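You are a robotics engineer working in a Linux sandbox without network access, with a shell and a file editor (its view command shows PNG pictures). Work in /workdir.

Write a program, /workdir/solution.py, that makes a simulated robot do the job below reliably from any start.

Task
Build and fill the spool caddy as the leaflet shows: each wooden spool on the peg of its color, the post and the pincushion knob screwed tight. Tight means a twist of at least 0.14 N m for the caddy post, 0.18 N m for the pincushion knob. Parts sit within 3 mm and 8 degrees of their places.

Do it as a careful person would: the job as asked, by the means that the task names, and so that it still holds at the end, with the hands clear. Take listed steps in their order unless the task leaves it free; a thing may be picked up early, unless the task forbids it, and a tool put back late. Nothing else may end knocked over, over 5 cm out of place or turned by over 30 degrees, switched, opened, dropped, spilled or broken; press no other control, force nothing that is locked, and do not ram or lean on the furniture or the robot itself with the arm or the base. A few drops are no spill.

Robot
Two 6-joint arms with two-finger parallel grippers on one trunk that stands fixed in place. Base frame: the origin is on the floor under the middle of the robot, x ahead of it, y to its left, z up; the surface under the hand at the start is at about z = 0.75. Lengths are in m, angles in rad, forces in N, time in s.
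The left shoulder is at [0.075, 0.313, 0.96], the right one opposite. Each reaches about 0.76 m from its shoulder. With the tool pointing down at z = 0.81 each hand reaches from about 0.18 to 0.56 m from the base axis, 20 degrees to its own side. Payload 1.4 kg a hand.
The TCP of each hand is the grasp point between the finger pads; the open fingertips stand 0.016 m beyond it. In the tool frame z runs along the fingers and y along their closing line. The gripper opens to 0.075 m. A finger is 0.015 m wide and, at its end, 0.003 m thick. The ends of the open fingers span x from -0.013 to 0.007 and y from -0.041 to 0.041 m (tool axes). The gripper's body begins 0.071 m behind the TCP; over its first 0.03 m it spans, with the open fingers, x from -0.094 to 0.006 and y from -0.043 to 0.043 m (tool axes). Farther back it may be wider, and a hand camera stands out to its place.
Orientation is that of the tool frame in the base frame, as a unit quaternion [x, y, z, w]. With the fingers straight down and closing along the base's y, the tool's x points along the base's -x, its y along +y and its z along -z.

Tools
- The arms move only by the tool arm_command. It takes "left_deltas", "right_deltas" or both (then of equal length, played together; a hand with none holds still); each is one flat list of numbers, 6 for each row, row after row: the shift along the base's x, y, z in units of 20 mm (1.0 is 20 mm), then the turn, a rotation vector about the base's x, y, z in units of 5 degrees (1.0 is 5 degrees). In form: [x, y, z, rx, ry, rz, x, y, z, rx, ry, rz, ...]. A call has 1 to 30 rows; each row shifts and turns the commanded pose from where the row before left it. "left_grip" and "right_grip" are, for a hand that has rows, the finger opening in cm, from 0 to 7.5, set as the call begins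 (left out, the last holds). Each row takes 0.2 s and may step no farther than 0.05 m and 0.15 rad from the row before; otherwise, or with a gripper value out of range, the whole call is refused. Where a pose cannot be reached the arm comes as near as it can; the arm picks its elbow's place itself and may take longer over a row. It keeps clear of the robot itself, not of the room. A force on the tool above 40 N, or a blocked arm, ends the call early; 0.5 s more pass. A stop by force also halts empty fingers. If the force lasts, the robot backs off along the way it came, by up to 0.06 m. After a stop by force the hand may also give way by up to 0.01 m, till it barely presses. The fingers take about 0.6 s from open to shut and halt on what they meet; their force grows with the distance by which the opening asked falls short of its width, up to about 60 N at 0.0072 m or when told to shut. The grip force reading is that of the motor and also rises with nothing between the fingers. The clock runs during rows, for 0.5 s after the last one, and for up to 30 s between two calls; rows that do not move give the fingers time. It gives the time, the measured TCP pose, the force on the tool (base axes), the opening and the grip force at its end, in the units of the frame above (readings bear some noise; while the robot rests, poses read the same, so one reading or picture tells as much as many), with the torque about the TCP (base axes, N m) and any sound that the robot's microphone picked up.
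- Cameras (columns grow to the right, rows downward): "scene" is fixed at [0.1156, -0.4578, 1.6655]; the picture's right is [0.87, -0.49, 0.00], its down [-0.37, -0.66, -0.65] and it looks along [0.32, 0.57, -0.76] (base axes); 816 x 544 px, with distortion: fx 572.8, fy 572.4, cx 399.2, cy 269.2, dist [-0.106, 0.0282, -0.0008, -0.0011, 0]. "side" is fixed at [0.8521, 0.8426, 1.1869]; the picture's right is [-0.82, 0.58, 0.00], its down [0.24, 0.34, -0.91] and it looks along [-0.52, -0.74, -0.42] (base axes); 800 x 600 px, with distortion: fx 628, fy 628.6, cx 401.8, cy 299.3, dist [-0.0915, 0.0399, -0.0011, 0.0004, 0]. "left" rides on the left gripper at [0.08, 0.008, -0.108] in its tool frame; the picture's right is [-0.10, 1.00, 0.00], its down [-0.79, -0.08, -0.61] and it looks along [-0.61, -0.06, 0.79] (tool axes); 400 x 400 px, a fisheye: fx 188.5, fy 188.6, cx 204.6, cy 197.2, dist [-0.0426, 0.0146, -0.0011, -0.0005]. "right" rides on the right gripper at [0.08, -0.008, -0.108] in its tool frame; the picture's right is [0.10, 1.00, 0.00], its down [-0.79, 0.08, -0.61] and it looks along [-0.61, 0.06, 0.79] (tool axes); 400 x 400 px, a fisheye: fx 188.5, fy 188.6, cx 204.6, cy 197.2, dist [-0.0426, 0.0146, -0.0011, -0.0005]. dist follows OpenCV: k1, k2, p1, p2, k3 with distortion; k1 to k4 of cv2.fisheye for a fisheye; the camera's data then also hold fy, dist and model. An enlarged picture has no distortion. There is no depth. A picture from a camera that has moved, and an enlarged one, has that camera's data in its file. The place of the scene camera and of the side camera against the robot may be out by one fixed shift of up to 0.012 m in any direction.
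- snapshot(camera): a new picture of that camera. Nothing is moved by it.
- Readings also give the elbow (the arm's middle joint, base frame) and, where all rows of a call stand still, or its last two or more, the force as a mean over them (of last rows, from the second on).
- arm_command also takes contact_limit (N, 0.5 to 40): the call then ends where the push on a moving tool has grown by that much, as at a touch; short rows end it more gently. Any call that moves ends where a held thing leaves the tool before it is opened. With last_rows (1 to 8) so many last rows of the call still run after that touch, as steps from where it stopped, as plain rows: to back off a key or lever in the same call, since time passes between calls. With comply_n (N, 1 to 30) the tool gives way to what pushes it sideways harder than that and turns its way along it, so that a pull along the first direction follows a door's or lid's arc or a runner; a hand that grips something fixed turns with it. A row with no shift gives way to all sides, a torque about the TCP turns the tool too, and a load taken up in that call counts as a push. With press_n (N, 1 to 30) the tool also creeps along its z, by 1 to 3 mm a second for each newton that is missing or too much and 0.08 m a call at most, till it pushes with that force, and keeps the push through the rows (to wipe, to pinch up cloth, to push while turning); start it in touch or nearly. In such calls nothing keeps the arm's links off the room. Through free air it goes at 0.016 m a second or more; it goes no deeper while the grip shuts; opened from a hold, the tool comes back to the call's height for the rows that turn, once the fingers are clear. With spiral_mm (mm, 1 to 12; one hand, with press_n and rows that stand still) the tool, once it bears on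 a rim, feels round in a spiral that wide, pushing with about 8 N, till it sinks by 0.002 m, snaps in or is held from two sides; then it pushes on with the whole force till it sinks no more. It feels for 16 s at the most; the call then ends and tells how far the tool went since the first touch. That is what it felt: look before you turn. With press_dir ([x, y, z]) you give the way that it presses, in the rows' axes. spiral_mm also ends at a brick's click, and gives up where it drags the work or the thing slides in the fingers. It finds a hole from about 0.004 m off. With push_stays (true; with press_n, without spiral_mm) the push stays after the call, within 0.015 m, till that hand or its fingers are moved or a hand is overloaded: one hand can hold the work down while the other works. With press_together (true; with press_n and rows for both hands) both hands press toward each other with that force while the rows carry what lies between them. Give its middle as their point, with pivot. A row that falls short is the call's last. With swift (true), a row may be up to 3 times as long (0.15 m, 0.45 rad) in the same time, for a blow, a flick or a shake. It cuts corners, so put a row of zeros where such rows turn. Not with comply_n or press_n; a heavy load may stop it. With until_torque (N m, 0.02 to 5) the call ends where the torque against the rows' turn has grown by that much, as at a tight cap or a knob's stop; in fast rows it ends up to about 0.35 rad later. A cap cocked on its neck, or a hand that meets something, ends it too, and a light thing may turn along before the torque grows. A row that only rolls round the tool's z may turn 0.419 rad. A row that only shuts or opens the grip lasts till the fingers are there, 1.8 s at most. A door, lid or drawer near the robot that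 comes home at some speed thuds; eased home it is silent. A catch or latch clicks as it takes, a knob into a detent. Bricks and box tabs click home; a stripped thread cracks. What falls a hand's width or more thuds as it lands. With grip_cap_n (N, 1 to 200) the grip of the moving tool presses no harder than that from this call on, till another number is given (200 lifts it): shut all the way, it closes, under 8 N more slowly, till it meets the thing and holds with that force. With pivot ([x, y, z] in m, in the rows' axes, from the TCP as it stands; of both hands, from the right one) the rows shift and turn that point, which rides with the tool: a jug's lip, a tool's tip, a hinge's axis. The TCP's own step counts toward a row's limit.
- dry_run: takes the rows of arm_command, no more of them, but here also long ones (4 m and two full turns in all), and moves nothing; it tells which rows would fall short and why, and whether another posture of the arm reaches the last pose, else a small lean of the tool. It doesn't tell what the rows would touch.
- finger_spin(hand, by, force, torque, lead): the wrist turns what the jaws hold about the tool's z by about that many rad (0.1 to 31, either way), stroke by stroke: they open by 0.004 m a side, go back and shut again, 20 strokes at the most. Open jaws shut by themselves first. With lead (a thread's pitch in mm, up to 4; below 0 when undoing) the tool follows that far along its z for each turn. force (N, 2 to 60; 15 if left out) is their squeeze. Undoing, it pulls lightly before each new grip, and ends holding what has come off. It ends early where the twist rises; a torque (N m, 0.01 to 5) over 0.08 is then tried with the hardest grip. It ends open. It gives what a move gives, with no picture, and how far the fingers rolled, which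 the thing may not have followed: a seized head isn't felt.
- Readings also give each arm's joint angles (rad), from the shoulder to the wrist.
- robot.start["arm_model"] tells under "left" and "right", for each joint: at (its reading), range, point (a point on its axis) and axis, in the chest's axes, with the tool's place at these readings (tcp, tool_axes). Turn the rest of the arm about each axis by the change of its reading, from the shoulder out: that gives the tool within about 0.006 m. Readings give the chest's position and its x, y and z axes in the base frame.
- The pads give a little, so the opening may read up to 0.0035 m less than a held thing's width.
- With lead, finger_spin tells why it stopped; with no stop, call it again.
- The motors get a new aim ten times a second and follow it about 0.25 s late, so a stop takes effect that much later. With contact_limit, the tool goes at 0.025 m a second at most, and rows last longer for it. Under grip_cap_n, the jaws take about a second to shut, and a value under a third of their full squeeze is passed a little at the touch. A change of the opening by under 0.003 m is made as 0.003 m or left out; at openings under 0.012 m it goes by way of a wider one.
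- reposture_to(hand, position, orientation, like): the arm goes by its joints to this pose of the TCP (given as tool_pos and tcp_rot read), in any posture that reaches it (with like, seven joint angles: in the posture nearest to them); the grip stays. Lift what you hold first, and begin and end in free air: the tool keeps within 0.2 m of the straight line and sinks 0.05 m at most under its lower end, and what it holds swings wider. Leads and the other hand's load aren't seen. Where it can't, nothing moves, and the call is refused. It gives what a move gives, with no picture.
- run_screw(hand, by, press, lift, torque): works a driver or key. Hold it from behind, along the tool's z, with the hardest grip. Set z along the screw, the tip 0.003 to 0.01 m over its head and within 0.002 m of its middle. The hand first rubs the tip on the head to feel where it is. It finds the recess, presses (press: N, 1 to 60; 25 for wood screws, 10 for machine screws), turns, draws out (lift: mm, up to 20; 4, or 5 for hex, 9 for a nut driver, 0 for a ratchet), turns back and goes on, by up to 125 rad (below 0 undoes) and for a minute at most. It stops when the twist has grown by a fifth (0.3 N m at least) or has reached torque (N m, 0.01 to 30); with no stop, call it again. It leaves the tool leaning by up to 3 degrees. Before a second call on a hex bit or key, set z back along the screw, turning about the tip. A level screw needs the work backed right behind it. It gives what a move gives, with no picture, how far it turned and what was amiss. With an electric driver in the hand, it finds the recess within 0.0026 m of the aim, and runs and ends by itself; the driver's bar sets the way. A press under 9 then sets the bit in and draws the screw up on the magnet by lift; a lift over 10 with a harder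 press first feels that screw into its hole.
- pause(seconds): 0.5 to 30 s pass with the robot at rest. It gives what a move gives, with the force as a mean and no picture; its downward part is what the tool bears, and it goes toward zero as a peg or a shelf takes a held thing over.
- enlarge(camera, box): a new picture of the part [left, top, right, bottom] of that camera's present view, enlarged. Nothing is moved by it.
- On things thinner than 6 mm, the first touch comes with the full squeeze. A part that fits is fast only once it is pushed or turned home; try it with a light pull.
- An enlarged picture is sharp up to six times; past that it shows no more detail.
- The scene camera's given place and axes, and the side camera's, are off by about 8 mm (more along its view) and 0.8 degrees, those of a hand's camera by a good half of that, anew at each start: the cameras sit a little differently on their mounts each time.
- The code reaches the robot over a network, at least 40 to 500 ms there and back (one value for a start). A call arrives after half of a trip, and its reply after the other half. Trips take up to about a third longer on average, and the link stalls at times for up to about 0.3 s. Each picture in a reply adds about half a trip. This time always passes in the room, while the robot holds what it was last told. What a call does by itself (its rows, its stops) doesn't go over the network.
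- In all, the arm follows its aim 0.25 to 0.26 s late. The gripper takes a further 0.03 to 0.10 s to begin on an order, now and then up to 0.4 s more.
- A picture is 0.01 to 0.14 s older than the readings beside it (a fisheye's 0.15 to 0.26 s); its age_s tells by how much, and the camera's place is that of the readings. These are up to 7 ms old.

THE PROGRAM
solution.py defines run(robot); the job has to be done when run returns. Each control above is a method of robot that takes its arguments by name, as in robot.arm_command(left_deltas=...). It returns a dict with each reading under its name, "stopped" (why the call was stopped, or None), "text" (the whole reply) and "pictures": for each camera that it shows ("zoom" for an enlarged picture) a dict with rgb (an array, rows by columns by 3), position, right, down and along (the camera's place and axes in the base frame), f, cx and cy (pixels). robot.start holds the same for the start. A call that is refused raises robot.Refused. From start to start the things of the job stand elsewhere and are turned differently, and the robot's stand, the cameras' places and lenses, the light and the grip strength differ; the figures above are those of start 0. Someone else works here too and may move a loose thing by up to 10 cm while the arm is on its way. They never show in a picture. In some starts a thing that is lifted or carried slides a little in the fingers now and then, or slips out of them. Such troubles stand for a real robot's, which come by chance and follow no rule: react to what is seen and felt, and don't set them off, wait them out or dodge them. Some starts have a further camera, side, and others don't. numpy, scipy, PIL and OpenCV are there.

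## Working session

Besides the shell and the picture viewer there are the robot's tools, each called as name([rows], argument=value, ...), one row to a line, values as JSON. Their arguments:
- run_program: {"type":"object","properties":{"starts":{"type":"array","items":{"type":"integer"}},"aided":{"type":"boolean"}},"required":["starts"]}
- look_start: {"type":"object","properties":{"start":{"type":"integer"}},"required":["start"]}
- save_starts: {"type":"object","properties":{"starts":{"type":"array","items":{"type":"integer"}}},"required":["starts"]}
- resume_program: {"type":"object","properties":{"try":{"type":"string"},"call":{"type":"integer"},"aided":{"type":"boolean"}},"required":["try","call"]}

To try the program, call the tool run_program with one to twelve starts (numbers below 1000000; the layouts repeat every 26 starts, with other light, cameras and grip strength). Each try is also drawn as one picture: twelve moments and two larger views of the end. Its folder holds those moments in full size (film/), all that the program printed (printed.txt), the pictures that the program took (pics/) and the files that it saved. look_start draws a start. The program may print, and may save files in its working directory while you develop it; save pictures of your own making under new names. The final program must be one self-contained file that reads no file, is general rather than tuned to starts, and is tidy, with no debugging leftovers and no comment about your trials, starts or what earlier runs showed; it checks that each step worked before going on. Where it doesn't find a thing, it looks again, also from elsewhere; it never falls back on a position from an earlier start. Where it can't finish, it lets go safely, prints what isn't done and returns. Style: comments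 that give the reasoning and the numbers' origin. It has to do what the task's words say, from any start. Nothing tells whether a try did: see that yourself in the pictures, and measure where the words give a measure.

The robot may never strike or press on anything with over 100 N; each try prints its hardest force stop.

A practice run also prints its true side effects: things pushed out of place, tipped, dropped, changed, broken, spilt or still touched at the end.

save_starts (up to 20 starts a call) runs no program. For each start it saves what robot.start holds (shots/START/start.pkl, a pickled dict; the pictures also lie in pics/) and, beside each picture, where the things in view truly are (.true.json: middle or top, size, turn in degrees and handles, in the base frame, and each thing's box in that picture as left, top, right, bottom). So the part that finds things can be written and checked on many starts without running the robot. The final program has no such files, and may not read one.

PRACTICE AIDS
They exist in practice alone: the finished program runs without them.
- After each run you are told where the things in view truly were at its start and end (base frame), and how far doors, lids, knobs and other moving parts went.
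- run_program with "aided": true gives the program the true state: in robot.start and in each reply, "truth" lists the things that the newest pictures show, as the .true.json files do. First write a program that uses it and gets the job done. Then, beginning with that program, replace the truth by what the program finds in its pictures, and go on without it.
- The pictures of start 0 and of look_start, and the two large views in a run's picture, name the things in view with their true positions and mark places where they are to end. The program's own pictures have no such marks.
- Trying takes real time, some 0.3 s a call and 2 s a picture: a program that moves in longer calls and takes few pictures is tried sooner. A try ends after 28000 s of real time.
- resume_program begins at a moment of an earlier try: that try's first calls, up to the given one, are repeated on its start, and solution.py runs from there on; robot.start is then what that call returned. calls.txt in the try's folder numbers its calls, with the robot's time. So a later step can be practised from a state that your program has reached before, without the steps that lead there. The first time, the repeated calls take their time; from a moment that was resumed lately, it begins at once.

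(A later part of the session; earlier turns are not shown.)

View /workdir/v/a.png

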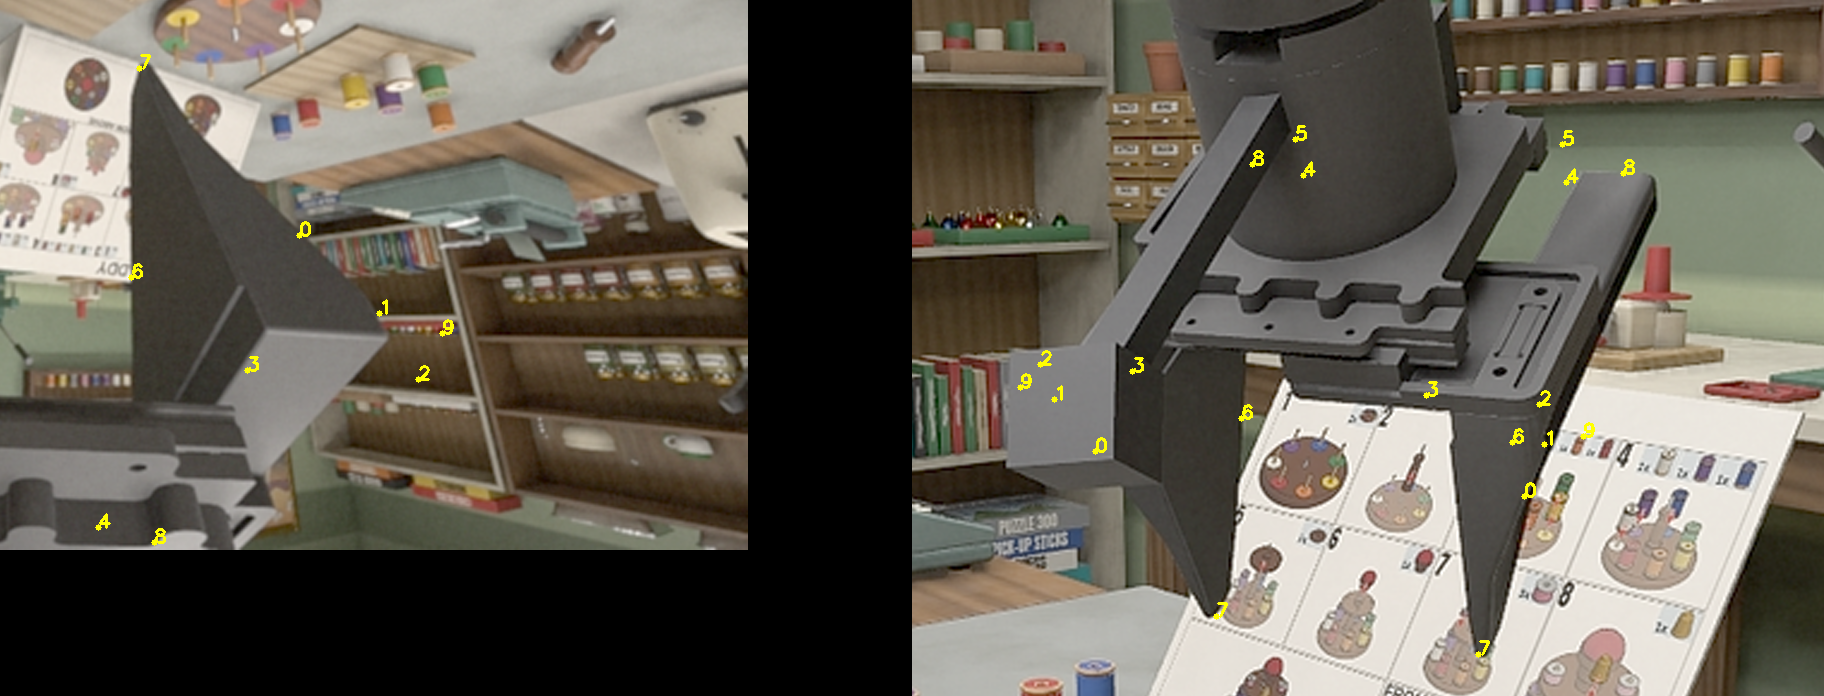

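```bash
cd /workdir && ls && wc -l src/*.py && cat src/10_geometry.py src/20_shapes.py src/30_vision.py
```

```text
bak
build.py
cal.pkl
cal2.pkl
cal3.pkl
cal4.pkl
colours.pkl
colours.py
dev
dump.py
edit.py
exp
fingcal.py
l1.txt
l2.txt
lab.py
lab2.py
lay.py
leaf.py
leaf2.py
lib.py
mont.py
partcal.py
partcal2.py
partobs.pkl
pics
pics.py
replay.py
rp.py
runs
shapecal.py
shapefit.py
shots
show.py
solution.py
src
start0
state_cal4.pkl
stiff.py
t1.py
t10.py
t11.py
t12.py
t13.py
t14.py
t15.py
t16.py
t2.py
t3.py
t4.py
t5.py
t6.py
t7.py
t8.py
t9.py
v
views.py
   122 src/10_geometry.py
   201 src/20_shapes.py
   196 src/30_vision.py
   176 src/35_finding.py
   211 src/40_arm.py
    42 src/45_calibration.py
    99 src/50_rig.py
   150 src/55_world.py
   334 src/60_planning.py
   249 src/65_lookout.py
   305 src/70_job.py
  2085 total
from contextlib import suppress
from dataclasses import dataclass, replace
from functools import cached_property

import cv2
import numpy as np
from scipy.optimize import least_squares
from scipy.spatial.transform import Rotation

MM = 0.001
DEG = np.pi / 180
UP = np.array([0.0, 0.0, 1.0])
TABLE = 0.75        # height of the table top, from the task


class Trouble(Exception):
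    """A step did not work out; the caller looks again and retries, or gives up."""


# ---------------------------------------------------------------------------------------------
# Poses: 4 x 4 matrices in the robot's base frame. Most helpers also take stacks of them.
# ---------------------------------------------------------------------------------------------

def pose(rotation=np.eye(3), position=(0.0, 0.0, 0.0)):
    rotation, position = np.asarray(rotation), np.asarray(position)
    T = np.zeros(np.broadcast_shapes(rotation.shape[:-2], position.shape[:-1]) + (4, 4))
    T[..., :3, :3], T[..., :3, 3], T[..., 3, 3] = rotation, position, 1.0
    return T


def shift(x=0.0, y=0.0, z=0.0):
    return pose(position=np.stack(np.broadcast_arrays(x, y, z), -1))


def turn(axis, angle):
    """Rotation about the x, y or z axis (0, 1, 2)."""
    T = pose(position=np.zeros(np.shape(angle) + (3,)))
    i, j = (axis + 1) % 3, (axis + 2) % 3
    T[..., i, i] = T[..., j, j] = np.cos(angle)
    T[..., j, i], T[..., i, j] = np.sin(angle), -np.sin(angle)
    return T


def inverse(T):
    back = np.swapaxes(T[..., :3, :3], -1, -2)
    return pose(back, -(back @ T[..., :3, 3:])[..., 0])


def carry(T, points):
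    """Points (n x 3) given in the frame T, in the frame that T is given in."""
    return points @ np.swapaxes(T[..., :3, :3], -1, -2) + T[..., None, :3, 3]


def nudged(T, step):
    """T shifted by step[:3] and turned about its own origin by the rotation vector step[3:]."""
    spin = Rotation.from_rotvec(step[..., 3:].reshape(-1, 3)).as_matrix().reshape(step.shape[:-1] + (3, 3))
    return pose(spin @ T[..., :3, :3], T[..., :3, 3] + step[..., :3])


def between(A, B):
    """The step that nudges A to B."""
    move, spin = B[..., :3, 3] - A[..., :3, 3], B[..., :3, :3] @ np.swapaxes(A[..., :3, :3], -1, -2)
    return np.concatenate([move, Rotation.from_matrix(spin.reshape(-1, 3, 3)).as_rotvec().reshape(move.shape)], -1)


def length(v):
    return np.linalg.norm(v, axis=-1)


def unit(v):
    return v / (length(v)[..., None] + 1e-12)


def wrap(angle, period=2 * np.pi):
    return (angle + period / 2) % period - period / 2


def yaw_of(T):
    return np.arctan2(T[..., 1, 0], T[..., 0, 0])


def tilt_of(T):
    return np.arccos(np.clip(T[..., 2, 2], -1, 1))


def heading_of(v):
    return np.arctan2(v[..., 1], v[..., 0])


def on_table(T):
    """T set level on the table; its place and yaw stay."""
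    return shift(*T[:2, 3], TABLE) @ turn(2, yaw_of(T))


def lowered(T, eye, by):
    """T moved along the line of sight from eye till it is lower by so much."""
    sight = T[:3, 3] - eye
    return pose(position=sight * by / max(-sight[2], 0.01)) @ T


def about(point, T):
    """The motion T, made about this point in place of the origin."""
    return pose(position=point) @ T @ pose(position=-point)


def grid(*axes):
    """All combinations of the given values, as one flat array for each."""
    return [values.ravel() for values in np.meshgrid(*axes, indexing='ij')]


def ball(centre, radius):
    """Points that span a ball."""
    return centre + radius * np.r_[np.eye(3), -np.eye(3)]


def tool_facing(heading, pitch):
    """Fingers closing level, and leaning by pitch from straight down toward heading.

    The hand camera is then on the side away from heading.
    """
    return turn(2, heading) @ turn(1, np.pi - np.asarray(pitch))


# ---------------------------------------------------------------------------------------------
# The kit. Every piece is made of turned bodies. Their profiles (radius and height in mm, from
# the foot up) were measured in enlarged pictures and are good to about 0.1 mm.
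# ---------------------------------------------------------------------------------------------

class Shape:
    """Turned bodies with parallel axes: (x, y, [(radius, height, finish of the face up to there)])."""

    def __init__(self, *bodies):
        self.bodies, faces, rings, finish = bodies, [], [], []
        for x, y, profile in bodies:
            first = len(faces)
            for a, b in zip(profile, profile[1:]):
                faces.append((x, y, a[0], a[1], b[0], b[1]))
                finish.append(b[2])
            last = len(faces) - 1
            rings += [(x, y, p[0], p[1], max(first + i - 1, first), min(first + i, last))
                      for i, p in enumerate(profile) if p[0] > 0]
        self.faces = np.array(faces) * MM
        self.rings, self.ring_faces = np.array(rings)[:, :4] * MM, np.array(rings)[:, 4:].astype(int)
        run = self.faces[:, 4:] - self.faces[:, 2:4]
        self.widths, self.normals = length(run), unit(run)[:, ::-1] * [1, -1]
        a, b = self.ring_faces.T
        self.finish = finish = np.array(finish)
        # A ring that is no outline shows well where the finish changes, faintly at a crease.
        creased = (self.normals[a] * self.normals[b]).sum(1) < 0.5
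        self.ring_shows = np.where((finish[a] != finish[b]) | (a == b), 1.0, 0.3 * creased)
        self.height = self.rings[:, 3].max()
        self.radius = (length(self.rings[:, :2]) + self.rings[:, 2]).max()
        self.span = np.hypot(self.radius, self.height / 2)
        c, s = np.cos(np.arange(16) * np.pi / 8), np.sin(np.arange(16) * np.pi / 8)
        self.rims = np.vstack([np.c_[x + r * c, y + r * s, z + 0 * c] for x, y, r, z in self.rings])

    def middle(self, T):
        return T[..., :3, 3] + T[..., :3, 2] * self.height / 2

    def placed(self, middle, heading=0.0, tilt=0.0):
        """The pose that has its middle there and its axis leaning by tilt toward heading."""
        return pose(position=middle) @ turn(2, heading) @ turn(1, tilt) @ shift(z=-self.height / 2)

    def around(self, T, margin):
        """Points that span the shape and a margin."""
        return ball(self.middle(T), self.span + margin)

    def moved(self, dx, dy, dz):
        """Its bodies, shifted (mm), to be built into another shape."""
        return [(x + dx, y + dy, [(r, z + dz, *finish) for r, z, *finish in profile]) for x, y, profile in self.bodies]

    def cast(self, eye, rays):
        """For each ray eye + t * ray: t and the face of its first hit (inf and -1 for a miss)."""
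        x, y, r0, z0, r1, z1 = self.faces.T
        ex, ey = eye[0] - x, eye[1] - y
        dx, dy, dz = rays.T[..., None]
        flat = z1 == z0
        slope = (r1 - r0) / np.where(flat, 1, z1 - z0)
        r = r0 + slope * (eye[2] - z0)
        a, b = dx * dx + dy * dy - (slope * dz) ** 2, ex * dx + ey * dy - r * slope * dz
        with np.errstate(all='ignore'):
            t = (z0 - eye[2]) / dz
            off = np.hypot(ex + t * dx, ey + t * dy)
            hit = np.where(flat & (t > 0) & ((off - r0) * (off - r1) <= 0), t, np.inf)
            root = np.sqrt(b * b - a * (ex * ex + ey * ey - r * r))
            for t in ((-b - root) / a, (-b + root) / a):
                z = eye[2] + t * dz
                hit = np.where(~flat & (t > 0) & (t < hit) & ((z - z0) * (z - z1) <= 0), t, hit)
        t = hit.min(1)
        return t, np.where(np.isfinite(t), hit.argmin(1), -1)

    def edges(self, eye, spacing):
        """Points, tangents and weights of the edges that show from eye."""
        def spread(counts):
            owner = np.repeat(np.arange(len(counts)), counts)
            return owner, (np.arange(len(owner)) - (np.cumsum(counts) - counts)[owner] + 0.5) / counts[owner]

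        ring, part = spread(np.clip(2 * np.pi * self.rings[:, 2] / spacing, 10, 160).astype(int))
        x, y, r, z = self.rings[ring].T
        c, s = np.cos(2 * np.pi * part), np.sin(2 * np.pi * part)
        points, tangents = np.c_[x + r * c, y + r * s, z], np.c_[-s, c, 0 * c]
        sight = eye - points
        sight = np.c_[sight[:, 0] * c + sight[:, 1] * s, sight[:, 2]]
        front = (self.normals[self.ring_faces[ring]] * sight[:, None]).sum(2) > 0
        weights = np.where(front[:, 0] != front[:, 1], 1.0, front[:, 0] * self.ring_shows[ring])

        # The two straight outlines of each cone or cylinder face.
        counts = np.maximum(1, np.round(self.widths / spacing)).astype(int) * (self.normals[:, 0] > 0.05)
        face, part = spread(counts)
        x, y, r0, z0, r1, z1 = self.faces[face].T
        graze = (r0 - self.normals[face, 1] / self.normals[face, 0] * (eye[2] - z0)) / np.hypot(eye[0] - x, eye[1] - y)
        for side in (-1, 1):
            angle = np.arctan2(eye[1] - y, eye[0] - x) + side * np.arccos(np.clip(graze, -1, 1))
            c, s, r = np.cos(angle), np.sin(angle), r0 + part * (r1 - r0)
            points = np.r_[points, np.c_[x + r * c, y + r * s, z0 + part * (z1 - z0)]]
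            tangents = np.r_[tangents, unit(np.c_[(r1 - r0) * c, (r1 - r0) * s, z1 - z0])]
            weights = np.r_[weights, np.minimum(1, self.widths[face] / spacing) * (np.abs(graze) < 1)]
        points, tangents, weights = points[weights > 0], tangents[weights > 0], weights[weights > 0]
        open_ = (1 - self.cast(eye, points - eye)[0]) * length(points - eye) < 0.6 * MM
        return points[open_], tangents[open_], weights[open_]


# The leaflet's view from above: red in front, then these against the clock.
PEG_COLOURS = ('red', 'orange', 'yellow', 'green', 'blue', 'purple', 'white')
PEGS = {colour: 66.0 * np.array([np.sin(2 * np.pi * i / 7), -np.cos(2 * np.pi * i / 7)])
        for i, colour in enumerate(PEG_COLOURS)}
PINS = [39.0 * np.array([np.cos(angle), np.sin(angle)]) for angle in np.array([45, 135, 225, -45]) * DEG]

BASE = Shape(
    (0, 0, [(0, -1), (83, -1, 'walnut'), (87.4, 3.4, 'walnut'), (87.75, 13.4, 'walnut'), (83.95, 20, 'walnut'),
            (0, 20, 'walnut')]),
    (0, 0, [(2.5, 20), (2.5, 32.8, 'steel'), (1.9, 33.8, 'steel'), (0, 33.8, 'steel')]),
    *[(*PEGS[colour], [(16.47, 20.1), (2.93, 20.1, colour), (2.93, 48.4, 'beech'), (2.45, 49.4, 'beech'),
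                       (0, 49.4, 'beech')]) for colour in PEG_COLOURS])
POST = Shape((0, 0, [(0, 14), (3.2, 14, 'hole'), (3.2, 0, 'hole'), (14.92, 0, 'walnut'), (14.92, 14.85, 'walnut'),
                     (9, 20.1, 'walnut'), (11.97, 26.7, 'walnut'), (11.97, 57.5, 'walnut'), (9.1, 65.65, 'walnut'),
                     (13.92, 73.6, 'walnut'), (13.92, 79.7, 'walnut'), (2.95, 79.7, 'walnut'), (2.95, 108.4, 'steel'),
                     (2.1, 109.6, 'steel'), (0, 109.6, 'steel')]))
TIER = Shape(
    (0, 0, [(3.27, 0), (52.9, 0, 'walnut'), (52.9, 6.4, 'walnut'), (52.5, 6.8, 'walnut'), (13.33, 6.8, 'walnut'),
            (13.33, 17.7, 'walnut'), (3.27, 17.7, 'walnut'), (3.27, 0, 'hole')]),
    *[(*pin, [(2.7, 6.8), (2.7, 19.2, 'beech'), (1.7, 20.8, 'beech'), (0, 20.8, 'beech')]) for pin in PINS])
KNOB = Shape((0, 0, [(0, 12), (3.2, 12, 'hole'), (3.2, 0, 'hole'), (15.8, 0, 'walnut'), (15.8, 13, 'walnut'),
                     (22.95, 17.7, 'walnut'), (22.95, 27.7, 'walnut'), (21.7, 31.7, 'cushion'), (19.75, 35.8, 'cushion'),
                     (14.4, 40.6, 'cushion'), (7.3, 43.8, 'cushion'), (0, 44.7, 'cushion')]))
THIMBLE = Shape((0, 0, [(0, 19), (6.3, 17, 'brass'), (8.4, 0, 'brass'), (9.55, 0, 'brass'), (9.55, 1.95, 'brass'),
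                        (8.88, 3.3, 'brass'), (7.14, 17.6, 'brass'), (5, 20.85, 'brass'), (0, 20.85, 'brass')]))
BOBBIN = Shape((0, 0, [(3.1, 0), (10.29, 0, 'steel'), (10.29, 1.05, 'steel'), (9.39, 1.05, 'steel'), (9.39, 10.5, 'pink'),
                       (10.29, 10.5, 'steel'), (10.29, 11.55, 'steel'), (3.1, 11.55, 'steel'), (3.1, 0, 'hole')]))

# What a held part is lined up with, once the post is in the base and the tier on the post.
BASE_WITH_POST = Shape(*BASE.bodies, *POST.moved(0, 0, 20))
TIER_WITH_STUD = Shape(*TIER.bodies, *POST.moved(0, 0, -79.7))


def spool_shape(colour):
    return Shape((0, 0, [(3.5, 0), (4.8, 0, 'beech'), (12.42, 0, colour), (14.5, 0, 'beech'), (14.86, 0.35, 'beech'),
                         (14.86, 2.3, 'beech'), (12.3, 5.1, 'beech'), (14.04, 5.1, colour), (14.04, 35.1, colour),
                         (12.3, 35.1, colour), (14.86, 37.9, 'beech'), (14.86, 39.85, 'beech'), (14.5, 40.2, 'beech'),
                         (12.42, 40.2, 'beech'), (4.8, 40.2, colour), (3.5, 40.2, 'beech'), (3.5, 0, 'hole')]))


@dataclass(eq=False)
class Kind:
    name: str
    shape: Shape
    colour: str                 # the finish by which it is spotted
    bulk: list                  # cylinders that hold it: (x, y, radius, from, to), in mm
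    grips: list = ()            # where the pads may take it, best first: (height, width), in mm
    girth: float = 0.0          # what the open fingers have to pass, in mm
    either_end: bool = False    # it is the same upside down
    support: float = 0.5        # share of its edges that a true sighting shows at least


# Grip heights keep the fingertips, which reach 8 mm below the pads' middle, off what the part
# stands on. Walnut on walnut and steel on the grey table show few edges, hence the lower shares.
BASE_KIND = Kind('caddy base', BASE, 'walnut', [(0, 0, 88, 0, 19), (0, 0, 2.5, 20, 34)]
                 + [(*peg, 3, 20, 49.4) for peg in PEGS.values()])
POST_KIND = Kind('caddy post', POST, 'walnut', [(0, 0, 15, 0, 18), (0, 0, 12, 18, 70), (0, 0, 14, 70, 80), (0, 0, 3, 80, 110)],
                 [(48, 24), (35, 24), (76, 27.8)], 30)
TIER_KIND = Kind('upper tier', TIER, 'walnut', [(0, 0, 53, 0, 5.8), (0, 0, 13.3, 6.8, 17.7)]
                 + [(*pin, 2.7, 6.8, 20.8) for pin in PINS], [(16.3, 26.7)], 26.7, support=0.45)
KNOB_KIND = Kind('pincushion knob', KNOB, 'cushion', [(0, 0, 16, 0, 15), (0, 0, 23, 15, 33), (0, 0, 18, 33, 44)],
                 [(24, 45.9)], 46, support=0.35)
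BOBBIN_KIND = Kind('bobbin', BOBBIN, 'pink', [(0, 0, 10.3, 0, 11.6)], [(9.5, 20.6)], 20.6, True, 0.4)
THIMBLE_KIND = Kind('thimble', THIMBLE, 'brass', [(0, 0, 9.5, 0, 4), (0, 0, 8.5, 4, 20.9)], [(12, 16.2), (10, 16.8)], 19)
SPOOL_KINDS = {colour: Kind(f'{colour} spool', spool_shape(colour), colour, [(0, 0, 14.9, 0, 40.2)],
                            [(27, 29.2), (20, 28.6), (34, 29.7)], 29.7, True) for colour in PEG_COLOURS}


class Outline:
    """Straight edges, as lines through lists of corners."""

    def __init__(self, *outlines):
        self.outlines = outlines

    def edges(self, eye, spacing):
        points, tangents = [], []
        for outline in self.outlines:
            for a, b in zip(outline, outline[1:]):
                count = int(np.clip(length(b - a) / spacing, 3, 14))
                points.append(a + np.linspace(0.15, 0.85, count)[:, None] * (b - a))
                tangents.append(np.tile(unit(b - a), (count, 1)))
        points = np.vstack(points)
        return points, np.vstack(tangents), np.ones(len(points))


# The two boards that parts come on, and the leaflet: an A3 sheet that leans back on a stand.
BOARD_HALF, BOARD_HEIGHT = 0.095, 0.009
BOARD = Outline(np.array([(1, 1, 1), (1, -1, 1), (-1, -1, 1), (-1, 1, 1), (1, 1, 1)]) * [BOARD_HALF, BOARD_HALF, BOARD_HEIGHT])
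SHEET = shift(z=0.0045) @ turn(1, -60 * DEG) @ shift(x=0.15)      # its middle, from that of its foot
SHEET_HALF = np.array([0.15, 0.21, 0.0])
SHEET_CORNERS = np.array([(1, 1, 0), (1, -1, 0), (-1, -1, 0), (-1, 1, 0), (1, 1, 0)]) * SHEET_HALF
LEAFLET = Outline(carry(SHEET, SHEET_CORNERS))

# A finger's outline as the hand's own camera sees it, in the tool frame (mm, y from the pad):
# along the straight edge to the tip, and back along the flared edge.
FINGER = np.array([(6.7, 19.4, -40.9), (6.0, 7.82, -12.4), (5.9, 3.02, 14.1), (6.0, 2.04, 15.1),
                   (4.57, 0.25, 16.05), (-8.94, -0.07, 12.15), (-34.7, 0.8, -20.9)]) * MM


def both_fingers(points, opening):
    return [(points + [0, opening / 2, 0]) * [1, side, 1] for side in (-1, 1)]

# ---------------------------------------------------------------------------------------------
# Measuring in pictures: a shape's edges are projected and pulled onto the edges in the picture.
# ---------------------------------------------------------------------------------------------

# Colours as log(red / green) and log(green / blue), which light and shade hardly change. Each finish
# lies near a line from its glossy or pale look to its full one: (one end, other end, scatter).
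TINTS = {'white': ((-0.02, 0.0), (0.06, 0.12), 0.05), 'board': ((0.13, 0.17), (0.2, 0.31), 0.04),
         'beech': ((0.2, 0.33), (0.32, 0.53), 0.06), 'walnut': ((0.2, 0.1), (0.43, 0.36), 0.05),
         'red': ((0.85, 0.02), (1.15, 0.04), 0.12), 'cushion': ((0.55, 0.01), (1.0, -0.03), 0.08),
         'pink': ((0.42, -0.13), (0.53, 0.0), 0.07), 'orange': ((0.55, 0.54), (0.68, 0.85), 0.1),
         'yellow': ((0.18, 0.95), (0.27, 1.4), 0.13), 'brass': ((0.2, 0.62), (0.33, 0.95), 0.09),
         'green': ((-0.65, 0.52), (-0.45, 0.45), 0.13), 'blue': ((-0.4, -0.6), (-0.2, -0.4), 0.12),
         'purple': ((0.32, -0.58), (0.37, -0.4), 0.11)}


class View:
    """An enlarged (undistorted) picture and the pose T of the camera that took it."""

    def __init__(self, picture, T):
        self.rgb, self.f, self.T = picture['rgb'], picture['f'], T
        self.centre = np.array([picture['cx'], picture['cy']])
        self.size = np.array(self.rgb.shape[1::-1])
        self.smooth = cv2.GaussianBlur(self.rgb.astype(np.float32), (0, 0), 0.7)
        self.covered = np.zeros(self.rgb.shape[:2], np.float32)     # 1 where something is in the way
        self.maps = {}

    @cached_property
    def tint(self):
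        return -np.diff(np.log(self.smooth + 12), axis=2)       # the 12 keeps grain in the dark from counting

    def likeness(self, finish):
        """For each pixel, from 0 to 1, how well its colour fits this finish."""
        if finish not in self.maps:
            pale, full, scatter = (np.float32(value) for value in TINTS[finish])
            along = np.clip((self.tint - pale) @ (full - pale) / ((full - pale) @ (full - pale)), 0, 1)
            self.maps[finish] = np.exp(-0.5 * (length(self.tint - pale - along[..., None] * (full - pale)) / scatter) ** 2)
        return self.maps[finish]

    def blurred(self, sigma):
        if sigma not in self.maps:
            self.maps[sigma] = cv2.GaussianBlur(self.smooth, (0, 0), sigma)
        return self.maps[sigma]

    @property
    def eye(self):
        return self.T[:3, 3]

    def project(self, points):
        local = (points - self.eye) @ self.T[:3, :3]
        return self.f * local[..., :2] / np.maximum(local[..., 2:], 0.01) + self.centre

    def scale(self, point):
        """Pixels to the metre at this point."""
        return self.f / max((point - self.eye) @ self.T[:3, 2], 0.01)

    def rays(self, pixels):
        return np.concatenate([(pixels - self.centre) / self.f, np.ones_like(pixels[..., :1])], -1) @ self.T[:3, :3].T

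    def on_level(self, pixels, z):
        rays = self.rays(pixels)
        return self.eye + rays * (z - self.eye[2]) / np.minimum(rays[..., 2:], -1e-3)

    def shows(self, pixels):
        inside = ((pixels > 3) & (pixels < self.size - 4)).all(-1)
        return inside & (sample(self.covered, pixels) < 0.5)

    def cover(self, points, margin=2):
        """Marks the convex hull of these points as out of sight."""
        hull = cv2.convexHull(np.clip(self.project(points), -5000, 5000).astype(np.int32))
        cv2.fillConvexPoly(self.covered, hull, 1.0)
        cv2.polylines(self.covered, [hull], True, 1.0, 2 * margin + 1)


def sample(image, pixels):
    """Bilinear samples of a picture at any array of (column, row)."""
    flat = pixels.reshape(-1, 2).astype(np.float32)
    rows = np.zeros((len(flat) // 1024 + 1, 1024, 2), np.float32)     # remap takes no long rows
    rows.reshape(-1, 2)[:len(flat)] = flat
    values = cv2.remap(image, rows, None, cv2.INTER_LINEAR, borderMode=cv2.BORDER_REPLICATE)
    return values.reshape((-1,) + image.shape[2:])[:len(flat)].reshape(pixels.shape[:-1] + image.shape[2:])


def in_front(eye, points, others):
    """Which points are hidden from eye by one of the (shape, pose) in others."""
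    hidden = np.zeros(len(points), bool)
    reach = length(points - eye)
    rays = (points - eye) / reach[:, None]
    for shape, T in others:
        near = ~hidden & (length(np.cross(rays, shape.middle(T) - eye)) < shape.span)
        if near.any():
            hidden[near] = shape.cast((eye - T[:3, 3]) @ T[:3, :3], rays[near] @ T[:3, :3])[0] < reach[near] - 0.6 * MM
    return hidden


def visible_edges(view, shape, T, others=(), spacing=6):
    """Edge points about spacing pixels apart: places, pixels, normals in the picture, weights."""
    eye = (view.eye - T[:3, 3]) @ T[:3, :3]
    points, tangents, weights = shape.edges(eye, spacing * length(eye) / view.f)
    points, tangents = carry(T, points), tangents @ T[:3, :3].T
    pixels = view.project(points)
    along = unit(view.project(points + 1e-4 * tangents) - pixels)
    seen = view.shows(pixels)
    seen[seen] = ~in_front(view.eye, points[seen], others)
    return points[seen], pixels[seen], (along[:, ::-1] * [-1, 1])[seen], weights[seen]


def edge_offsets(view, pixels, normals, reach):
    """How far along each normal the nearest clear edge lies (pixels), and how clear it is (0 to 1)."""
    steps = np.arange(-reach - 1, reach + 1.01, 0.5)
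    across = pixels[:, None] + steps[:, None] * normals[:, None]
    along = (normals[:, ::-1] * [-1, 1])[:, None]
    profile = sum(sample(view.smooth, across + k * along) for k in (-1.5, 0, 1.5)) / 3
    slope = length(profile[:, 2:] - profile[:, :-2])
    before, peak, after, steps = slope[:, :-2], slope[:, 1:-1], slope[:, 2:], steps[2:-2]
    appeal = ((peak >= after) & (peak > before)) * np.minimum(peak, 25) * np.exp(-0.5 * (steps / (0.6 * reach)) ** 2)
    best = np.arange(len(pixels)), appeal.argmax(1)
    before, peak, after = before[best], peak[best], after[best]
    fine = 0.25 * np.clip((before - after) / np.minimum(before - 2 * peak + after, -1e-6), -1, 1)
    # Grain makes slopes of up to 3 grey levels a pixel; from 15 on an edge is beyond doubt.
    return steps[best[1]] + fine, np.clip((peak - 3) / 12, 0, 1) * (appeal[best] > 0)


def doubt(position, angle):
    """The information matrix of a pose known to about so many m and rad (one figure or three each)."""
    return np.diag(np.r_[np.broadcast_to(position, 3), np.broadcast_to(angle, 3)] ** -2.0)


class Fit:
    """The pose T of one rigid thing that best explains its edges in one or more views.

    sights is a list of (view, shape); prior is what is known about the guess beforehand.
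    support is the share of the edges in sight that were found, seen is their number.
    """

    def __init__(self, sights, guess, prior, others=(), reaches=(10, 6, 4, 2.5, 2)):
        self.T, self.information, self.support, self.seen = guess, prior, 0.0, 0.0
        for reach in reaches:
            rows = [self.measure(view, shape, others, reach) for view, shape in sights]
            change, offsets, weights, clear = (np.concatenate(column) for column in zip(*rows))
            self.seen = weights.sum()
            if self.seen < 3:
                return
            back, step = between(self.T, guess), np.zeros(6)
            for k in range(6):
                # Wrong edges lose their say as the tolerance shrinks. Neighbouring points err
                # together, so each counts as if it were good to one pixel only.
                tolerance = max(0.35, 0.15 * reach, 0.5 * reach * 0.6 ** k)
                say = weights * clear / (1 + ((offsets - change @ step) / tolerance) ** 2)
                self.information = change.T @ (change * say[:, None]) + prior
                step = np.linalg.solve(self.information, change.T @ (say * offsets) + prior @ back)
            self.T = nudged(self.T, step)
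        self.support = (weights * clear * (np.abs(offsets - change @ step) < 0.8)).sum() / self.seen

    def measure(self, view, shape, others, reach):
        points, pixels, normals, weights = visible_edges(view, shape, self.T, others)
        offsets, clear = edge_offsets(view, pixels, normals, reach)
        local = (points - view.eye) @ view.T[:3, :3]
        by_shift = np.c_[normals, -(normals * local[:, :2]).sum(1) / local[:, 2]] * view.f / local[:, 2:] @ view.T[:3, :3].T
        return np.c_[by_shift, np.cross(points - self.T[:3, 3], by_shift)], offsets, weights, clear


def colour_spots(view, shape, T, others=()):
    """Pixels spread over what shows of a shape, listed by the finish that should be seen there."""
    outline = view.project(carry(T, shape.rims))
    pixels = np.stack(grid(*np.linspace(outline.min(0), outline.max(0), 18)[1:-1].T), -1)
    rays = view.rays(pixels)
    depth, face = shape.cast((view.eye - T[:3, 3]) @ T[:3, :3], rays @ T[:3, :3])
    seen = (face >= 0) & view.shows(pixels)
    seen[seen] = ~in_front(view.eye, view.eye + rays[seen] * depth[seen, None], others)
    finish = np.where(seen, shape.finish[face], '')
    return {name: pixels[finish == name] for name in TINTS if name in finish}


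def slide(view, shape, T, radius, others=(), stride=None):
    """T moved across the line of sight by up to radius (m), to where edges and colours agree best.

    Also gives that agreement, from 0 to 1. stride is the search's step in pixels.
    """
    scale = view.scale(T[:3, 3])
    stride = stride or max(1.5, round(radius * scale / 7) / 2)
    _, pixels, normals, weights = visible_edges(view, shape, T, others, spacing=max(6, 2 * stride))
    if not len(pixels):
        return T, 0.0
    count = int(radius * scale / stride) + 1
    moves = np.stack(grid(*[stride * np.arange(-count, count + 1)] * 2), -1)
    moves = moves[length(moves) <= stride * count][:, None]
    blurred = view.blurred(0.8 * stride)
    rise = length(sample(blurred, pixels + moves + stride * normals) - sample(blurred, pixels + moves - stride * normals))
    agreement = np.sqrt(np.minimum(rise / 60, 1)) @ weights / weights.sum()
    spots = colour_spots(view, shape, T, others) if isinstance(shape, Shape) else None
    if spots:
        likeness = np.hstack([sample(view.likeness(finish), at + moves) for finish, at in spots.items()])
        agreement = 0.65 * agreement + 0.35 * likeness.mean(1)
    best = moves[agreement.argmax(), 0]
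    return pose(T[:3, :3], T[:3, 3] + view.T[:3, :2] @ best / scale), agreement.max()
```

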